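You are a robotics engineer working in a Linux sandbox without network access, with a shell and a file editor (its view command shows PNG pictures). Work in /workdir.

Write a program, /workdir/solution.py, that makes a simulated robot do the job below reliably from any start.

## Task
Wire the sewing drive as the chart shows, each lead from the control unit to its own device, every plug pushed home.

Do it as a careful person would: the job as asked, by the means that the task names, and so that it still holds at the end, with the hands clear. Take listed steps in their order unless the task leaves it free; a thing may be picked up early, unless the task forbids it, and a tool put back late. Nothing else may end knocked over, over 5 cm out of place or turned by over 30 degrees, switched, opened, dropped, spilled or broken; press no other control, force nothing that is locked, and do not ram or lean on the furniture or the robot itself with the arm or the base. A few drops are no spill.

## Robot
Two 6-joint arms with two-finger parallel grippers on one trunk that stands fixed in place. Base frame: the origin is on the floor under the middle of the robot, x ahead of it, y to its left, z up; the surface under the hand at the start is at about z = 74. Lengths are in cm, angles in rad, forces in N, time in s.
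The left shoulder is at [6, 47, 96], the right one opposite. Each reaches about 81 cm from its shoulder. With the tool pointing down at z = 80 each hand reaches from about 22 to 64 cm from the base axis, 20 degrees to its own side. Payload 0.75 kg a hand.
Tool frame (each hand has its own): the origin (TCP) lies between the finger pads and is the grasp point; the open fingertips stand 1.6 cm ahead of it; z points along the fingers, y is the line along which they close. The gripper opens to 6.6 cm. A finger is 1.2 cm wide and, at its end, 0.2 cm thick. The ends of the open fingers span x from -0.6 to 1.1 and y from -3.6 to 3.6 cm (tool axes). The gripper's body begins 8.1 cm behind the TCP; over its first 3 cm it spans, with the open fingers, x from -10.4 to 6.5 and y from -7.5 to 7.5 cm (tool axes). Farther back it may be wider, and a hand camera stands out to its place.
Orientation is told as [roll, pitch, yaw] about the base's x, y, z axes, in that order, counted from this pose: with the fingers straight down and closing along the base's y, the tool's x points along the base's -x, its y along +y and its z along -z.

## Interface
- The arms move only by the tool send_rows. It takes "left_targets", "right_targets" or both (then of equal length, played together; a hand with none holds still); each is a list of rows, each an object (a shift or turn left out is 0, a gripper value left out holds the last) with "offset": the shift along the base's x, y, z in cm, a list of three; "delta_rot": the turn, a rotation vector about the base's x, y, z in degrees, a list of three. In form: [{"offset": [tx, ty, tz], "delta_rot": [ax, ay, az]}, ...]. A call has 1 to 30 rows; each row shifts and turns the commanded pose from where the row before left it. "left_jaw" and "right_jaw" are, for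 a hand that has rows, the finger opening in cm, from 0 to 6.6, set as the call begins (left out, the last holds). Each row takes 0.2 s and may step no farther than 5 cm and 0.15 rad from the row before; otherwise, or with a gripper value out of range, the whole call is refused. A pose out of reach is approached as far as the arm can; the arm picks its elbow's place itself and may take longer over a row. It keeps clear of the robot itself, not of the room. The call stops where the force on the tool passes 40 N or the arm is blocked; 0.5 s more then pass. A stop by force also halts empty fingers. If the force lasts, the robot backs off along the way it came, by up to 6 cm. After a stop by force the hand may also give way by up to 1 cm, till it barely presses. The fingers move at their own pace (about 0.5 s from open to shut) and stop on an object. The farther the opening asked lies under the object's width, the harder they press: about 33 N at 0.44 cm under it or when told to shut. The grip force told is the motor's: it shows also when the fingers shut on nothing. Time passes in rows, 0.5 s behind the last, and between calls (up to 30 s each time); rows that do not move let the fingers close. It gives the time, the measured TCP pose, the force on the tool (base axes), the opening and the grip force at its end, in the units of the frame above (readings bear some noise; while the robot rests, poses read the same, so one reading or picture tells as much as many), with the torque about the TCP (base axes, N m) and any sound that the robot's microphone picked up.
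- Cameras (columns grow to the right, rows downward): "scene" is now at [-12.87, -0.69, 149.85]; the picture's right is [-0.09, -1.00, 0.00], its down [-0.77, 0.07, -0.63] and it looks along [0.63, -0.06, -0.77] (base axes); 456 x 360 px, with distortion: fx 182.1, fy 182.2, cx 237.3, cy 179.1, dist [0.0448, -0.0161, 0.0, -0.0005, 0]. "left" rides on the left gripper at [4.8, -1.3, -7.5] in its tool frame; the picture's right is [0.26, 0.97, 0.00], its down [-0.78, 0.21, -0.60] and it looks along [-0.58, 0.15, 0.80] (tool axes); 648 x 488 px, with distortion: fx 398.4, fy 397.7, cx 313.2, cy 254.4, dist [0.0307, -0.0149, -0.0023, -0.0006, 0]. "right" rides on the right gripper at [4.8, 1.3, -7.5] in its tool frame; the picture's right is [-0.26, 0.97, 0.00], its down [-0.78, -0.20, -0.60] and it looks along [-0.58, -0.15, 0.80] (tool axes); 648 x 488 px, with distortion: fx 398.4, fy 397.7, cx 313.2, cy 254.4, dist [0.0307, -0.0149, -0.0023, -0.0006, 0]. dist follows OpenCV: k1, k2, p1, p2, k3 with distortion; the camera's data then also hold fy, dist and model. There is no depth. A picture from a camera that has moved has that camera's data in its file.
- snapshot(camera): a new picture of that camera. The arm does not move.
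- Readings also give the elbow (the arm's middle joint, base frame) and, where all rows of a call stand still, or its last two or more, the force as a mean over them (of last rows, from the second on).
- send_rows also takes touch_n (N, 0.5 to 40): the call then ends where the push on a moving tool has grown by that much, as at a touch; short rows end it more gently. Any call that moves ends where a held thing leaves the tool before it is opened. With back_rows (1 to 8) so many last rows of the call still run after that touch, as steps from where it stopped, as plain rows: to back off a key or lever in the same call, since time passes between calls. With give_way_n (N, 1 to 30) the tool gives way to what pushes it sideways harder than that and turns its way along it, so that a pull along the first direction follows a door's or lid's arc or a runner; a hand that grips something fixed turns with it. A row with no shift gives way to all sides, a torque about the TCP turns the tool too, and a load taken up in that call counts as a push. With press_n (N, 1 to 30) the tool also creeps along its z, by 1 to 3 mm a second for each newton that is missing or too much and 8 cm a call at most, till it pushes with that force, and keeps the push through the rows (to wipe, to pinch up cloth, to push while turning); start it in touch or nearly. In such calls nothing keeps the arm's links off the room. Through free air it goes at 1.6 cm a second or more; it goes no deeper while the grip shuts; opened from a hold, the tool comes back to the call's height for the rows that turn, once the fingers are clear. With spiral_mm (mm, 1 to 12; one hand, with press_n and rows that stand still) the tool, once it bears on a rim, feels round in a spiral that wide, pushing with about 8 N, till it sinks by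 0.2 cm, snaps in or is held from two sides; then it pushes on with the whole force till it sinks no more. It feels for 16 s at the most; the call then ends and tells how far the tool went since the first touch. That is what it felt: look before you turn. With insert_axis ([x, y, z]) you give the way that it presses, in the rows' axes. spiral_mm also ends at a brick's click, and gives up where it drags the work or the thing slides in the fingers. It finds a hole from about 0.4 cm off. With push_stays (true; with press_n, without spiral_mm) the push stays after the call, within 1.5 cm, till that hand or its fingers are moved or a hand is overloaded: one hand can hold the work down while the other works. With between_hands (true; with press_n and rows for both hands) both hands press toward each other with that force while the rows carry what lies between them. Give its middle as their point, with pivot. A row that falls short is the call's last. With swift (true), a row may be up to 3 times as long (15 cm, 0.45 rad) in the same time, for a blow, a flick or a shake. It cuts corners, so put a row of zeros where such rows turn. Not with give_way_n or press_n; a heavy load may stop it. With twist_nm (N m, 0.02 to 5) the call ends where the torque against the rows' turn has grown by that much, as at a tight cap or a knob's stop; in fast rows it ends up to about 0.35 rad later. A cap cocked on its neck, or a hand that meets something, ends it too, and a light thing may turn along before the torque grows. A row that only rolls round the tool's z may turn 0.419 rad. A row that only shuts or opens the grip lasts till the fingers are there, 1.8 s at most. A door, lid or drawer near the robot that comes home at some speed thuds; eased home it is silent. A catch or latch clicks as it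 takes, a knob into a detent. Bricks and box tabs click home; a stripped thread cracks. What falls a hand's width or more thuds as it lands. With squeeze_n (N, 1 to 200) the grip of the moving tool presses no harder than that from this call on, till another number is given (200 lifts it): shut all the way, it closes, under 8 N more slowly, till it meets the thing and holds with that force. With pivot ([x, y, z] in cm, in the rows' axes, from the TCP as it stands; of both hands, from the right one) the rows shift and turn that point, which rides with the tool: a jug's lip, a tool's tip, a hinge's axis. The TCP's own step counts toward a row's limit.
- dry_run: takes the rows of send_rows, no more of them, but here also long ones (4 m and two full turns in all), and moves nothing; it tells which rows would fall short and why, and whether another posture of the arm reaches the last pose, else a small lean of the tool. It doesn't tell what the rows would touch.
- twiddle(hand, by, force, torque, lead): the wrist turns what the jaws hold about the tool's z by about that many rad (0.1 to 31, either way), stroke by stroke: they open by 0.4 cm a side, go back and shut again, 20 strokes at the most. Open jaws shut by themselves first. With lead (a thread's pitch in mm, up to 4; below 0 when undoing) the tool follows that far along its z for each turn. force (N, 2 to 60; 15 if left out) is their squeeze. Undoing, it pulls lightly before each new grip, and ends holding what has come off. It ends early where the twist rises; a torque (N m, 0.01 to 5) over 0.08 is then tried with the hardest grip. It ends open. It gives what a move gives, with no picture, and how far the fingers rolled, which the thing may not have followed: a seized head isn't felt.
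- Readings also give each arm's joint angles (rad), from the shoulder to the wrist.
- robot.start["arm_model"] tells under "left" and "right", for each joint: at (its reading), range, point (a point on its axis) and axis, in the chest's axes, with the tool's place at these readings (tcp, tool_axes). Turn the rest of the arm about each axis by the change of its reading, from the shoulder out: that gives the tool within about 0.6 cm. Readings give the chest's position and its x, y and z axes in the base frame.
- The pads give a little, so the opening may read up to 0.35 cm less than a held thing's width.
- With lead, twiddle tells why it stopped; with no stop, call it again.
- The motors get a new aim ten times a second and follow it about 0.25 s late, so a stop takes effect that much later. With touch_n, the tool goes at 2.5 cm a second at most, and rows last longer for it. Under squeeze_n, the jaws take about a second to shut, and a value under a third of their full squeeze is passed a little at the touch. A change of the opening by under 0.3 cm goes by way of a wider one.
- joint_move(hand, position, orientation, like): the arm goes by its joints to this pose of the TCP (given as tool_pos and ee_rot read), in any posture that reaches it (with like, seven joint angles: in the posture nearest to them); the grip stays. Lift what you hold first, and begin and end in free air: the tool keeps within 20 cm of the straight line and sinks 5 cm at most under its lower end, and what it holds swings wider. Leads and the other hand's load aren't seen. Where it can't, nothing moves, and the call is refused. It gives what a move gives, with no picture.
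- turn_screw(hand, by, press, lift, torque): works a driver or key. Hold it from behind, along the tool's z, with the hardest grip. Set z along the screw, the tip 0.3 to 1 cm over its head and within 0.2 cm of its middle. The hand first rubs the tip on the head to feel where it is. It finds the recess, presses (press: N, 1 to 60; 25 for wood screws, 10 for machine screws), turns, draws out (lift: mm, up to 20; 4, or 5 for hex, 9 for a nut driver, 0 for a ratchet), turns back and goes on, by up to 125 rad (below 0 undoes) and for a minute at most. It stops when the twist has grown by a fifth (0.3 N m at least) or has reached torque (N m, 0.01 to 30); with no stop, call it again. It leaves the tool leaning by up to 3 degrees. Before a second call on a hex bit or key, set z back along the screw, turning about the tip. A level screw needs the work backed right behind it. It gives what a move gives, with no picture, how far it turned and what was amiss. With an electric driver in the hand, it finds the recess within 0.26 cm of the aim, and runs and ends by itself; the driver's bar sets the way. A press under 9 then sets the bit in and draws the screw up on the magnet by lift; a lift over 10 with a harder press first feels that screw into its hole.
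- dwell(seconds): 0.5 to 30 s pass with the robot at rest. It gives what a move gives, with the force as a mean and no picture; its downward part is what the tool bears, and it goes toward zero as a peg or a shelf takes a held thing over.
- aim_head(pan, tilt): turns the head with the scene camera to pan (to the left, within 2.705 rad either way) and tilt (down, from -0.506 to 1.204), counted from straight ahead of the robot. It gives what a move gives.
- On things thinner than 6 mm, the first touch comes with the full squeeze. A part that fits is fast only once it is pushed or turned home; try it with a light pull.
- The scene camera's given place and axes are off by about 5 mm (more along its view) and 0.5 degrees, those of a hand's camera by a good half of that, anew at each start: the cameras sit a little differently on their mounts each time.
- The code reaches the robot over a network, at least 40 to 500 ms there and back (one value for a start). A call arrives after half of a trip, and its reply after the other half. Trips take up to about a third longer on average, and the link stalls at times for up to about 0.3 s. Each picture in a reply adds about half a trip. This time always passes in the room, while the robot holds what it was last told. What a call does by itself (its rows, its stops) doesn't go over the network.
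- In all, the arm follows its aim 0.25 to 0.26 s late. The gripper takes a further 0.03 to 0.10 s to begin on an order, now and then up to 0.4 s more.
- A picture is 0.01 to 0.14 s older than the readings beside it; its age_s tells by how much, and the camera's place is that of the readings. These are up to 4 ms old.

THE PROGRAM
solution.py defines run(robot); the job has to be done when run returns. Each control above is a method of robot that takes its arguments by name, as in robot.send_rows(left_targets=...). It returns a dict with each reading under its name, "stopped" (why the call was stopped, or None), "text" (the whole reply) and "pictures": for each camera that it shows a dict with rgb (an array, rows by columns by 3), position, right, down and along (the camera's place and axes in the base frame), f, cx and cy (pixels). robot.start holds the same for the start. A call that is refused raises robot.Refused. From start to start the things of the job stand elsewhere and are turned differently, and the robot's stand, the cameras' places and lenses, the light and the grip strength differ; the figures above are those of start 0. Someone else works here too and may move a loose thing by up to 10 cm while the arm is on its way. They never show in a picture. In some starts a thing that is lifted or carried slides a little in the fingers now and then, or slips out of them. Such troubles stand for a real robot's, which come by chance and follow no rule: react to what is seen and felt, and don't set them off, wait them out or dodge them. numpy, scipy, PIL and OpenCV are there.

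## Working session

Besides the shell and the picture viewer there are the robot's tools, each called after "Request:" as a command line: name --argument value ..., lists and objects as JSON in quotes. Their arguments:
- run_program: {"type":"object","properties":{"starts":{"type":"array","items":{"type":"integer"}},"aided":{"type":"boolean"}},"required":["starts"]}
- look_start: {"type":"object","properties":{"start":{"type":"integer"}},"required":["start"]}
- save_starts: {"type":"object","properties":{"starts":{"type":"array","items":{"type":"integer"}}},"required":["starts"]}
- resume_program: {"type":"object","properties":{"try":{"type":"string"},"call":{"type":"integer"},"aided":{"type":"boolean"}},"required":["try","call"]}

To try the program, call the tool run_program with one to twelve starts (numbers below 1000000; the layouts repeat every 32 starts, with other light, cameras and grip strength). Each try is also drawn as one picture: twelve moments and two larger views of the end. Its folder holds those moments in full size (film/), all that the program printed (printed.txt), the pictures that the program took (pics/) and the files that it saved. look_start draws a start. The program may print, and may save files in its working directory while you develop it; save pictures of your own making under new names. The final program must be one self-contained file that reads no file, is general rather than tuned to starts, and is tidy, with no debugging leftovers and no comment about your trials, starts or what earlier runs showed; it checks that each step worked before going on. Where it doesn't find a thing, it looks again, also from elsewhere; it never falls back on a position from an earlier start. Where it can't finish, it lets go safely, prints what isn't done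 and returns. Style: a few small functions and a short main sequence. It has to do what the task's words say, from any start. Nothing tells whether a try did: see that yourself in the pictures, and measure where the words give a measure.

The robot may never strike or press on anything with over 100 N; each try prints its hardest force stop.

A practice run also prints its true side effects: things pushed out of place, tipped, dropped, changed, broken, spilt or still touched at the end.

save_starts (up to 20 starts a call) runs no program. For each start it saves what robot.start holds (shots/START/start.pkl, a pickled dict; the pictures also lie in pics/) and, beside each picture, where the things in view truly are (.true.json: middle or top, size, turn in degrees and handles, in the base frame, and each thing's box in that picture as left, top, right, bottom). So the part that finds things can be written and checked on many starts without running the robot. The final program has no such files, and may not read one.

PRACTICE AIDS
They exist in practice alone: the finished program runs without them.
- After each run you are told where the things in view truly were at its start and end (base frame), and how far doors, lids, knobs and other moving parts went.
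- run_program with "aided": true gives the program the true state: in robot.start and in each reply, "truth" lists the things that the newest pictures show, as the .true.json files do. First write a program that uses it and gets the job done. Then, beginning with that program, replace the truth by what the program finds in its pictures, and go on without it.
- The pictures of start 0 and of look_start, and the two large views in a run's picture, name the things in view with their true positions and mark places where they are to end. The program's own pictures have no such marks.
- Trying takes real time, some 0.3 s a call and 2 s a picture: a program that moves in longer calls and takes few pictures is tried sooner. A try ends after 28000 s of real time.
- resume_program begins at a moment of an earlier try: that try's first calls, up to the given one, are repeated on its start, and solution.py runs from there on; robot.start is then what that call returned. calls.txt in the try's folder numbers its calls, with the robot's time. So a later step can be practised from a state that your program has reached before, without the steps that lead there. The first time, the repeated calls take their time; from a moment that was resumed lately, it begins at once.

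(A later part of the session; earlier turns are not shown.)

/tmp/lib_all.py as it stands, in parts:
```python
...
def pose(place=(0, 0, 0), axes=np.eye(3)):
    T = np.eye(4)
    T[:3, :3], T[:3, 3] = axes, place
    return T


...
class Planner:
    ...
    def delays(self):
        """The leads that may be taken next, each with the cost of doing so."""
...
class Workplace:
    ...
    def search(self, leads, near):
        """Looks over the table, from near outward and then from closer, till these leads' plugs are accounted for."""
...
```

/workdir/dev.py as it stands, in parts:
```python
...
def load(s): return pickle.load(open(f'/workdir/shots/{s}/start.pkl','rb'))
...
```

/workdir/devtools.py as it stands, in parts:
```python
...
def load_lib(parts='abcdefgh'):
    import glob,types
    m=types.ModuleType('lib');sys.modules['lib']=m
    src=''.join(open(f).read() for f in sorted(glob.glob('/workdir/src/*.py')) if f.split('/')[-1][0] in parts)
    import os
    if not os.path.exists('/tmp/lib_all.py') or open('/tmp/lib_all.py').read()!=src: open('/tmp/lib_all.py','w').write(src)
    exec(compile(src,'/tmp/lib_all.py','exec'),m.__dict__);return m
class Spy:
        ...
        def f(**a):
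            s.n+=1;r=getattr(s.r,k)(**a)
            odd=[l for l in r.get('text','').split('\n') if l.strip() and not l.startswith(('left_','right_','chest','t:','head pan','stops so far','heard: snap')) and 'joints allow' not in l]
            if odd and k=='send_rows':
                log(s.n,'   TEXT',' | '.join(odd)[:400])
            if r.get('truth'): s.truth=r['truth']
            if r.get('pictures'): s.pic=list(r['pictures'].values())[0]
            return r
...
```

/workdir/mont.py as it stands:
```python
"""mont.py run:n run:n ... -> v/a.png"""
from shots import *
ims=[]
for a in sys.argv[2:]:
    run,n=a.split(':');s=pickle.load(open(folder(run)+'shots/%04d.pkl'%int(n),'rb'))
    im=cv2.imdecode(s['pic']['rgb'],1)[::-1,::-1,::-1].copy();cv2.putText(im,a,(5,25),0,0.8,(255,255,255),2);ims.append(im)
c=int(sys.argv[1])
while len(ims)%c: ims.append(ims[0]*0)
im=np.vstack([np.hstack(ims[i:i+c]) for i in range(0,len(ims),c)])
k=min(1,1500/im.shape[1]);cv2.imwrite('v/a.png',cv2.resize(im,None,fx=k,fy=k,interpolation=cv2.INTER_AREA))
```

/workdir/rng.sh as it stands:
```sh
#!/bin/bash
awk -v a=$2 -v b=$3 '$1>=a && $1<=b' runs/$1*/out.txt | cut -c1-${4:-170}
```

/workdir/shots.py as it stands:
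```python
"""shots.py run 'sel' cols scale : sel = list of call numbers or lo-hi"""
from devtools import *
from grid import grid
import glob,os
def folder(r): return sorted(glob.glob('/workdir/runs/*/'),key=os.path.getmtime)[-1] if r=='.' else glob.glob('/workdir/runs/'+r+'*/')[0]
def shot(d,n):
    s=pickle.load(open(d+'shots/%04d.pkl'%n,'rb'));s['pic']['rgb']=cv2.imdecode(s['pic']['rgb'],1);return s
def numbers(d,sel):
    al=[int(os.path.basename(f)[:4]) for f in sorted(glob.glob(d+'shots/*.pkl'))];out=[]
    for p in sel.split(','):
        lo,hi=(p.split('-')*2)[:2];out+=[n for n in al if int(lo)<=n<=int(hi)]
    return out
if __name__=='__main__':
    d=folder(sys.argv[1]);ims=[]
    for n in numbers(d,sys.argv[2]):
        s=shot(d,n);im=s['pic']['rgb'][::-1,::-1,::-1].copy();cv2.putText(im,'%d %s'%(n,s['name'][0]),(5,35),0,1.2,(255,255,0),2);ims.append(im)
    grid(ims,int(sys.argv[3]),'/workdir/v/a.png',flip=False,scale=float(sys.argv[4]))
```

```bash
cd /workdir && cat > t60.py <<'E'
import glob,re,sys,numpy as np
S={'yellow':(8.4,37),'red':(4.2,22.5),'blue':(0,-20),'green':(-4.2,-30.5),'white':(-8.4,-39.5)}
def rad(c,x,y):
    half=np.ptp(S[c])/2;depth=np.sqrt(2*(42/np.pi)**2-half**2)
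    return np.hypot(min(x+4,0)/depth,(y-np.mean(S[c]))/(half+1))
rows=[]
for d in sorted(sum([glob.glob('runs/%s_start*/out.txt'%p) for p in sys.argv[1:]],[])):
    home={c:set() for c in S};job=None
    for l in open(d):
        w=l.split()
        if ' JOB ' in l:
            x,y,z=map(float,re.search(r'from \(([-\d.]+) ([-\d.]+) ([-\d.]+)',l).groups())
            r=sorted((round(rad(c,x,y),2),c[0]) for c in S if len(home[c])==2 and c!=w[3])
            job=dict(run=d[5:-8],n=w[0],c=w[3],r=r[:2],x=x,y=y,crossed='crossed' in l,g=float(w[7]),along=w[8],ev=[],hoist='landing False' not in l,z=z,lift=False,seat=False);rows.append(job)
        elif ' HOME ' in l: home[w[2]].add(w[3])
        elif job and ' width ' in l: job['lift']=True
        elif job and 'at rim' in l: job['seat']=True
        elif job and 'squarely' in l: job['lift']=False
        elif job and 'TEXT' in l and not job['seat']:
            for k,t in (('pop','POP'),('passed its limit','STOP'),('left the tool','SLIP')):
                if k in l and t not in job['ev']: job['ev'].append(t)
rows=[j for j in rows if j['z']<2.5 and j['lift']]
for lo,hi in ((0,.5),(.5,.7),(.7,.85),(.85,1),(1,1.15),(1.15,1.3),(1.3,1.6),(1.6,99)):
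    R=[j for j in rows if lo<=(j['r'][0][0] if j['r'] else 9)<hi]
    print(lo,hi,'n',len(R),'hoists',sum(j['hoist'] for j in R),'events',sum(bool(j['ev']) for j in R))
for j in rows:
    if j['ev']: print(j['run'],j['n'],j['c'],[(float(a),b) for a,b in j['r']],j['x'],j['y'],'crossed'*j['crossed'],j['g'],j['along'],'hoist'*j['hoist'],j['ev'])
E
python t60.py 027 028 029 030 031 034 035
python - <<'E'
from devtools import *
import gzip,glob
L=load_lib()
for d in sorted(glob.glob('runs/029_start*/')+glob.glob('runs/030_start*/')+glob.glob('runs/034_start[45]*/'),key=lambda d:int(d.split('start')[1][:-1])%32):
    ck=min(glob.glob(d+'ck_*.pkl'),key=lambda f:int(f.split('_')[-1][:-4]))
    p=pickle.load(gzip.open(ck,'rb'))
    D=p.planner.delays()
    print(int(d.split('start')[1][:-1])%32,' '.join('%s%.1f'%(l.colour[0],v-8) for l,v in D.items()),'|',' '.join('%s(%d %d)'%(q.colour[0],*q.pose[:2,3].round()) for q in p.table.plugs),'| done',''.join(l.split()[2][0] for l in open(d+'out.txt') if ' HOME ' in l)[::2])
E
```

```text
0 0.5 n 29 hoists 18 events 2
0.5 0.7 n 32 hoists 21 events 3
0.7 0.85 n 30 hoists 21 events 4
0.85 1 n 34 hoists 21 events 4
1 1.15 n 61 hoists 36 events 1
1.15 1.3 n 81 hoists 57 events 1
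1.3 1.6 n 170 hoists 106 events 0
1.6 99 n 495 hoists 268 events 2
027_start37 690 blue [(0.92, 'g'), (1.26, 'w')] -12.8 -8.1 crossed 3.7 -0.10  ['SLIP']
027_start40 237 yellow [(0.96, 'b'), (3.34, 'r')] -6.1 -20.5  4.0 3.00 hoist ['SLIP']
027_start46 329 red [(3.33, 'w')] -14.1 29.0  2.3 -0.10  ['SLIP']
027_start46 1404 blue [(0.7, 'g'), (1.04, 'w')] -11.3 -10.9  7.5 0.90 hoist ['POP']
028_start36 162 blue [(0.82, 'r')] -9.6 20.9  0.5 -0.10 hoist ['POP']
029_start65 524 blue [(0.38, 'r'), (0.73, 'y')] -10.0 14.4 crossed 7.3 -2.35 hoist ['SLIP']
029_start66 568 white [(0.85, 'r'), (1.34, 'y')] -16.5 9.3  1.0 -0.10 hoist ['STOP']
029_start78 479 red [(1.02, 'g'), (1.2, 'b')] -17.7 -19.3 crossed 18.4 -2.35 hoist ['STOP']
029_start78 513 red [(1.26, 'g'), (1.42, 'b')] -20.8 -20.5  9.2 0.35 hoist ['STOP']
030_start74 434 red [(0.33, 'y'), (2.81, 'w')] -8.1 22.2  0.7 -0.10  ['SLIP']
030_start75 560 blue [(0.74, 'r'), (1.21, 'y')] -14.7 9.8  5.9 0.35 hoist ['SLIP']
030_start75 574 blue [(0.8, 'r'), (1.27, 'y')] -15.1 8.9 crossed 12.4 -0.10 hoist ['POP']
031_start97 559 blue [(0.6, 'g'), (0.93, 'w')] -10.9 -12.9  10.9 -0.55 hoist ['SLIP']
031_start97 586 blue [(0.69, 'g'), (1.02, 'w')] -12.9 -14.2 crossed 14.5 -0.10 hoist ['STOP']
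035_start129 111 red [] -20.7 6.2  0.1 -0.10  ['SLIP']
035_start147 540 yellow [(0.9, 'w'), (1.12, 'g')] -12.7 -30.3 crossed 10.6 -0.10 hoist ['POP']
035_start179 435 yellow [(0.55, 'w'), (0.87, 'g')] -9.1 -28.5  7.4 -0.95 hoist ['STOP', 'POP']
0 y15.7 r24.4 b9.2 g21.7 w8.7 | y(-7 -29) y(-11 -27) r(-22 -23) r(-19 -22) b(-5 12) b(-2 10) g(-19 44) g(-16 45) w(-10 0) w(-7 -2) | done wbygr
1 y11.9 r7.1 b6.3 g10.9 w21.2 | y(-2 -35) y(-6 -35) r(-11 -8) r(-17 -8) b(-10 14) b(-13 14) g(-11 44) g(-7 42) w(-15 2) w(-12 2) | done rgywb
2 y23.5 r14.0 b11.4 g20.9 w25.9 | y(-6 -38) y(-10 -38) r(-11 -9) r(-7 -8) b(-9 14) b(-6 15) g(-19 38) g(-22 39) w(-18 8) w(-21 7) | done gbryw
3 y8.1 r8.9 b0.0 g5.1 w14.8 | y(-3 -34) y(-6 -34) r(-24 -20) r(-20 -19) b(-8 19) b(-11 20) g(-12 42) g(-16 41) w(-20 8) w(-24 6) | done brywg
4 y12.2 r7.2 b10.5 g16.6 w22.6 | y(-8 -43) y(-4 -40) r(-11 -10) r(-7 -10) b(-10 21) b(-13 20) g(-10 48) g(-6 48) w(-20 0) w(-16 -1) | done rbygw
5 y19.6 r14.5 b5.1 g9.6 w13.1 | y(-8 -37) y(-12 -37) r(-15 -8) r(-11 -9) b(-7 9) b(-3 11) g(-14 46) g(-10 47) w(-19 3) w(-22 1) | done brgyw
6 y7.4 r10.2 b3.4 g17.8 w14.1 | y(-4 -29) y(-8 -28) r(-16 -26) r(-20 -26) b(-9 20) b(-13 20) g(-24 27) g(-20 26) w(-10 0) w(-14 0) | done bywrg
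7 y14.3 r12.4 b0.5 g15.0 w14.3 | y(-8 -29) y(-5 -26) r(-23 -19) r(-20 -17) b(-8 23) b(-4 24) g(-11 42) g(-15 42) w(-17 5) w(-14 6) | done bywrg
8 y22.2 r23.0 b13.5 g29.6 w24.5 | y(-6 -21) y(-10 -23) r(-14 -9) r(-10 -10) b(-6 12) b(-2 14) g(-13 44) g(-10 48) w(-24 13) w(-20 14) | done brygw
9 y23.5 r27.1 b12.1 g32.0 w24.2 | y(-6 -26) y(-3 -25) r(-13 -7) r(-10 -9) b(-5 21) b(-8 20) g(-18 28) g(-21 26) w(-9 5) w(-5 3) | done bywrg
10 y11.3 r23.9 b9.2 g21.9 w12.3 | y(-6 -26) y(-10 -25) r(-19 -26) r(-15 -25) b(-14 15) b(-18 15) g(-22 41) g(-18 40) w(-9 9) w(-6 7) | done wbyrg
11 y3.2 r7.0 b13.5 g21.1 w18.4 | y(-2 -23) y(-6 -22) r(-21 -19) r(-17 -19) b(-11 8) b(-14 10) g(-19 37) g(-16 36) w(-8 0) w(-11 -2) | done ywgrrbr
12 y18.4 r22.1 b7.7 g10.1 w16.5 | y(-5 -33) y(-9 -34) r(-23 -21) r(-19 -20) b(-3 21) b(-7 20) g(-11 31) g(-15 31) w(-12 -4) w(-16 -3) | done bgywr
13 y23.8 r14.5 b13.9 g24.2 w20.0 | y(-15 -31) y(-11 -32) r(-7 -9) r(-11 -8) b(-7 18) b(-10 15) g(-19 46) g(-15 48) w(-15 5) w(-11 6) | done wbgyr
14 y7.8 r10.7 b0.0 g0.8 w3.7 | y(-7 -41) y(-11 -41) r(-19 -20) r(-23 -20) b(-8 18) b(-12 18) g(-18 32) g(-22 33) w(-11 5) w(-15 4) | done bywgr
15 y9.5 r8.2 b16.7 g20.4 w29.0 | y(-6 -34) y(-9 -36) r(-9 -10) r(-6 -10) b(-19 13) b(-16 11) g(-15 40) g(-8 39) w(-11 3) w(-15 4) | done yrwgb
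16 y4.7 r6.1 b0.8 g3.2 w8.0 | y(-9 -34) y(-12 -34) r(-19 -27) r(-15 -27) b(-14 10) b(-10 11) g(-22 27) g(-19 29) w(-22 5) w(-19 6) | done gbryw
17 y11.9 r11.8 b3.6 g14.6 w16.1 | y(-5 -25) y(-9 -25) r(-20 -28) r(-16 -28) b(-8 21) b(-11 22) g(-11 42) g(-6 40) w(-12 2) w(-16 3) | done bywgr
18 y13.3 r16.1 b0.0 g4.9 w12.8 | y(-8 -32) y(-5 -34) r(-18 -26) r(-22 -25) b(-5 15) b(-8 13) g(-12 43) g(-15 45) w(-15 7) w(-19 7) | done bywrg
19 y16.2 r15.1 b0.2 g6.1 w6.4 | y(-12 -30) y(-9 -28) r(-21 -25) r(-18 -26) b(-5 25) b(-1 23) g(-12 43) g(-9 45) w(-17 8) w(-13 7) | done wgbry
20 y12.8 r19.4 b6.6 g10.5 w11.8 | y(-2 -40) y(-6 -41) r(-18 -25) r(-22 -25) b(-9 14) b(-5 12) g(-10 46) g(-13 45) w(-9 -3) w(-13 -3) | done bywgr
21 y14.8 r18.3 b11.6 g3.9 w2.3 | y(-11 -37) y(-14 -39) r(-23 -25) r(-19 -24) b(-3 15) b(-6 16) g(-18 41) g(-14 42) w(-8 0) w(-5 1) | done wgbry
```

```bash
cd /workdir && ls runs/035_start179/shots | tail -22 | tr '\n' ' '; ls runs/035_start179/film; awk '$1>=440 && $1<=456' runs/035_start179/calls.txt | tr '\n' ';'; ./rng.sh 035_start179 457 700 200 | sed -E 's/ +/ /g; s/jump.*//; s/\(the readings.*//' | grep -v -E "push|CHECK|TROUBLE (outside )?the right|TEXT stopped in row [34] " | head -40; python mont.py 3 035_start179:433 035_start179:437 035_start179:450 035_start147:534 035_start147:543 035_start147:565 2>&1 | tail -1
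```

```text
0510.pkl 0512.pkl 0514.pkl 0517.pkl 0519.pkl 0521.pkl 0524.pkl 0526.pkl 0528.pkl 0535.pkl 0538.pkl 0570.pkl 0573.pkl 0575.pkl 0578.pkl 0594.pkl 0597.pkl 0617.pkl 0620.pkl 0623.pkl 0626.pkl 0636.pkl 00_0s.png
01_53s.png
02_107s.png
03_201s.png
04_282s.png
05_412s.png
06_523s.png
07_626s.png
08_710s.png
09_966s.png
10_1116s.png
11_1212s.png
440 863.1 s send_rows;441 864.0 s send_rows;442 865.5 s send_rows;443 867.3 s send_rows;444 869.8 s send_rows;445 870.8 s send_rows;446 874.6 s send_rows;447 875.5 s send_rows;448 877.4 s send_rows;449 878.4 s send_rows;450 879.7 s send_rows;451 881.9 s send_rows;452 885.3 s send_rows;453 887.2 s send_rows;454 889.1 s send_rows;455 891.0 s send_rows;456 892.8 s send_rows;506 TEXT heard: pop | stopped in row 4 (right hand): the force on the tool passed its limit at 40 N 
508 look right True (-12.5 -37.5 13.7 yaw 179) 
508 home fit white -39.50 0.52 [-0.1 0.01 -0.01 -2.64 -0.31 1.1 ] vs truth [-0.01 0.08 -0.01] pitch -0.3 yaw 3.1
510 look right True (-8.4 -28.6 13.5 yaw -179) 
510 home fit green -30.50 0.00 [-0. 0. -0. 0. 0. 0.] vs truth [ -4.85 -13.85 2.4 ] pitch -0.0 yaw -39.8
510 askew fit green -30.50 0.00 [-0.24 -0.45 -0. -0. -0. 14.25] vs truth [ -5.33 -14. 2.4 ] pitch -0.0 yaw -28.4
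512 look right True (-6.6 -25.3 13.9 yaw 151) 
512 home fit green -30.50 0.00 [-0. 0. -0. 0. 0. 0.] vs truth [ -4.85 -13.85 2.4 ] pitch -0.0 yaw -39.8
512 askew fit green -30.50 0.00 [-0.24 -0.45 -0. 0. 0. 14.25] vs truth [ -5.33 -14. 2.4 ] pitch 0.0 yaw -28.4
514 look right True (-5.0 -30.0 14.1 yaw -162) 
514 home fit green -30.50 0.00 [-0. 0. -0. 0. 0. 0.] vs truth [ -4.85 -13.85 2.4 ] pitch -0.0 yaw -39.8
514 askew fit green -30.50 0.00 [-0.24 -0.45 -0. -0. -0. 14.25] vs truth [ -5.33 -14. 2.4 ] pitch -0.0 yaw -28.4
517 look left False (-15.0 53.2 20.3 yaw -179) 
519 look left True (-14.6 35.7 20.8 yaw -179) 
521 look left True (-14.7 26.3 20.6 yaw -179) 
524 look right True (-19.3 1.2 20.0 yaw -179) 
526 look right True (-14.6 -13.0 21.5 yaw 179) 
526 plugs [('r', '(-17.8 -25.9 0.7 yaw 70)', 0.78), ('r', '(-19.5 -23.7 0.7 yaw 140)', 0.64), ('g', '(-8.1 -17.2 0.8 yaw 40)', 0.81)]
526 JOB right green cost 3.9 grasp 3.5 -0.10 pitch 20 lean 0.0 from (-8.1 -17.2 0.8 yaw 40) spot False landing False to -30.50
528 look right True (-8.6 -17.3 4.4 yaw -139) 
528 hover fit 0.84 [ 0.12 0.11 -0.06 -1.74 -1.88 4.45] roll 0 vs truth [-0.19 0.23 -0.11] pitch -0.2 yaw 0.5
532 down [ 0.24 -0.09 0.29 0.11 -0.47 0.26]
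533 width 1.36
535 look right False (-9.3 -29.7 7.6 yaw -171) 
535 hold fit False 0.78 [ 0.1 -0. -0.02 -0.1 -0.26 -0.06] vs truth [-0.12 -0.07 -0.03] pitch -3.3 yaw 1.8 1.39
538 look right True (-7.2 -30.0 4.4 yaw -172) 
538 hold fit True 0.75 [ 0.01 0.02 -0.03 0.02 -0.06 0.03] vs truth [-0.07 0.02 -0.01] pitch -0.1 yaw 1.0 1.39
545 at rim [-0.02 -0.07 -0.05 -0.1 0.09 0.01] room 0.53 [-11.1 -3.1 3. ]
570 look right False (-3.0 -29.0 8.7 yaw -172) 
570 home fit green -30.50 0.80 [ 0.11 -0.16 -0.22 12.66 -1.96 0.62] vs truth [ 0.07 -0.08 -0.24] pitch -3.0 yaw 1.4
571 HOME green -30.50 PEEK done [12. 4. -7.] g(0.0 -4.3 3.2 y0 t90) g(-0.5 -30.6 3.2 y0 t91)
573 look right False (-19.5 -23.5 18.6 yaw -179) 
575 look right True (-19.0 -3.9 17.3 yaw 179) 
575 plugs [('y', '(-11.8 -34.2 0.8 yaw -80)', 0.74), ('y', '(-14.4 -33.4 0.8 yaw -90)', 0.74), ('r', '(-19.9 -23.7 0.7 yaw 59)', 0.8), ('r', '(-17.8 -25.9 0.7 yaw 70)', 0.78)]
575 JOB right red cost 27.3 grasp 4.7 -0.95 pitch 35 lean 0.0 from (-19.9 -23.7 0.7 yaw 59) spot False landing (-17.0 -6.0 0.7 yaw -99) to 4.20
578 look right False (-20.0 -25.3 5.0 yaw -120) 
578 hover fit 0.87 [ 0.11 0.15 -0.07 -1.04 -0.21 3.69] roll 0 vs truth [-0.2 0.09 -0.07] pitch 0.8 yaw 0.7
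582 down [ 0.27 0.15 0.55 0.29 -1.23 0.49]
583 width 1.89
583 hoist ['(-16.9 -23.0 51.6 yaw 80) pitch 95', '(-18.6 -15.7 51.6 yaw 80) pitch 95', '(-12.8 19.2 30.4 yaw -99) pitch 80'] [0.47 0.47 0.51]
FileNotFoundError: [Errno 2] No such file or directory: '/workdir/runs/035_start179/shots/0450.pkl'
```

```bash
cd /workdir && python mont.py 2 035_start179:433 035_start179:437 035_start147:534 035_start147:543; python - <<'E'
import cv2,numpy as np
a=cv2.imread('v/a.png');b=cv2.imread('runs/035_start179/film/09_966s.png');print(a.shape,b.shape)
b=cv2.resize(b,(int(b.shape[1]*488/b.shape[0]),488));b=np.vstack([b,b*0]);im=np.hstack([a,b]);cv2.imwrite('v/a.png',cv2.resize(im,None,fx=.82,fy=.82,interpolation=cv2.INTER_AREA))
E
```

```text
(976, 1296, 3) (400, 640, 3)
```

View /workdir/v/a.png

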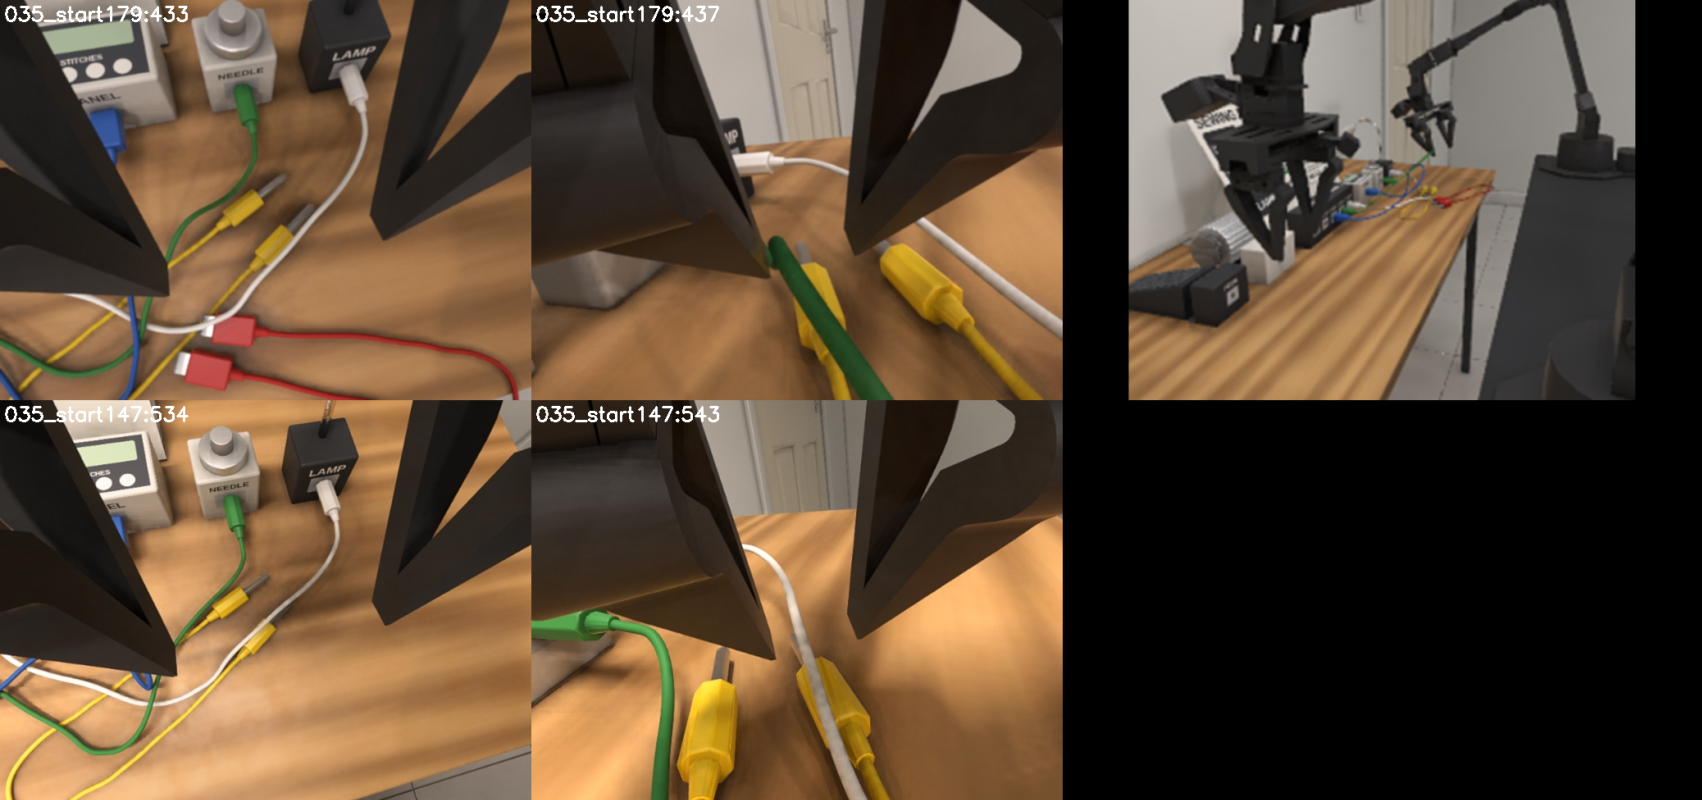

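```bash
cd /workdir && cat t21.py; nproc; free -g | head -2
```

```text
from shots import *
import gzip
L=load_lib();L.note=lambda *a:None
brief=lambda T:'(%.1f %.1f y%d)'%(*T[:2,3],np.degrees(np.arctan2(T[1,0],T[0,0])))
def load(run,k=0):
    d=folder(run);ck=sorted(glob.glob(d+'ck_*.pkl'),key=lambda f:int(f.split('_')[-1][:-4]))[k]
    p=pickle.load(gzip.open(ck,'rb'));[l.__dict__.update(tippings=getattr(l,"tippings",[]),bent=getattr(l,"bent",None),sockets=(l.circuit.unit_y,l.circuit.device.y),landings=getattr(l,'landings',[])) for l in p.leads.values()];return p
def draw(p,c,pts):
    cv2.polylines(p.table.cables[c].view(np.uint8),[L.cells_of(np.array(pts))],False,1,3)
if __name__=='__main__':
  for run in sys.argv[1:]:
    p=load(run);print(run,"base",p.arms[0].base()[:3,3])
    for k in range(18):
        t=time.time();j=p.planner.next_job()
        if j is L.NO_JOB: print('none',p.undone());break
        g=j.grasp;lead=p.leads[g.plug.colour]
        print('  %.0fs'%(time.time()-t),g.arm.name[0],g.plug.colour,'%.1f g%.1f'%(j.cost,g.cost),'a%.1f p%d'%(g.along,np.degrees(g.slant)),brief(g.plug.pose),*(['spot',brief(j.spot)] if j.spot is not None else ['to',j.socket]),*(['land',brief(j.landing)] if j.landing is not None else []))
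        p.table.forget(g.plug);p.table.cables[g.plug.colour][:]=False;p.planner.in_hand=lead
        if j.socket is not None: lead.home.add(j.socket)
        if j.landing is not None: p.table.lose(lead);p.table.plugs.append(L.Plug(lead.colour,j.landing,1.0));lead.landings.append(j.landing)
        if j.spot is not None: p.table.plugs.append(L.Plug(lead.colour,j.spot,1.0))
        if not lead.empty_sockets():
            h=np.ptp(lead.sockets)/2;dp=np.sqrt(2*(42/np.pi)**2-h*h);a=np.linspace(0,np.pi,30)
            draw(p,lead.colour,np.c_[-4-dp*np.sin(a),np.mean(lead.sockets)+h*np.cos(a)])
2
               total        used        free      shared  buff/cache   available
Mem:               3           0           3           0           0           3
```

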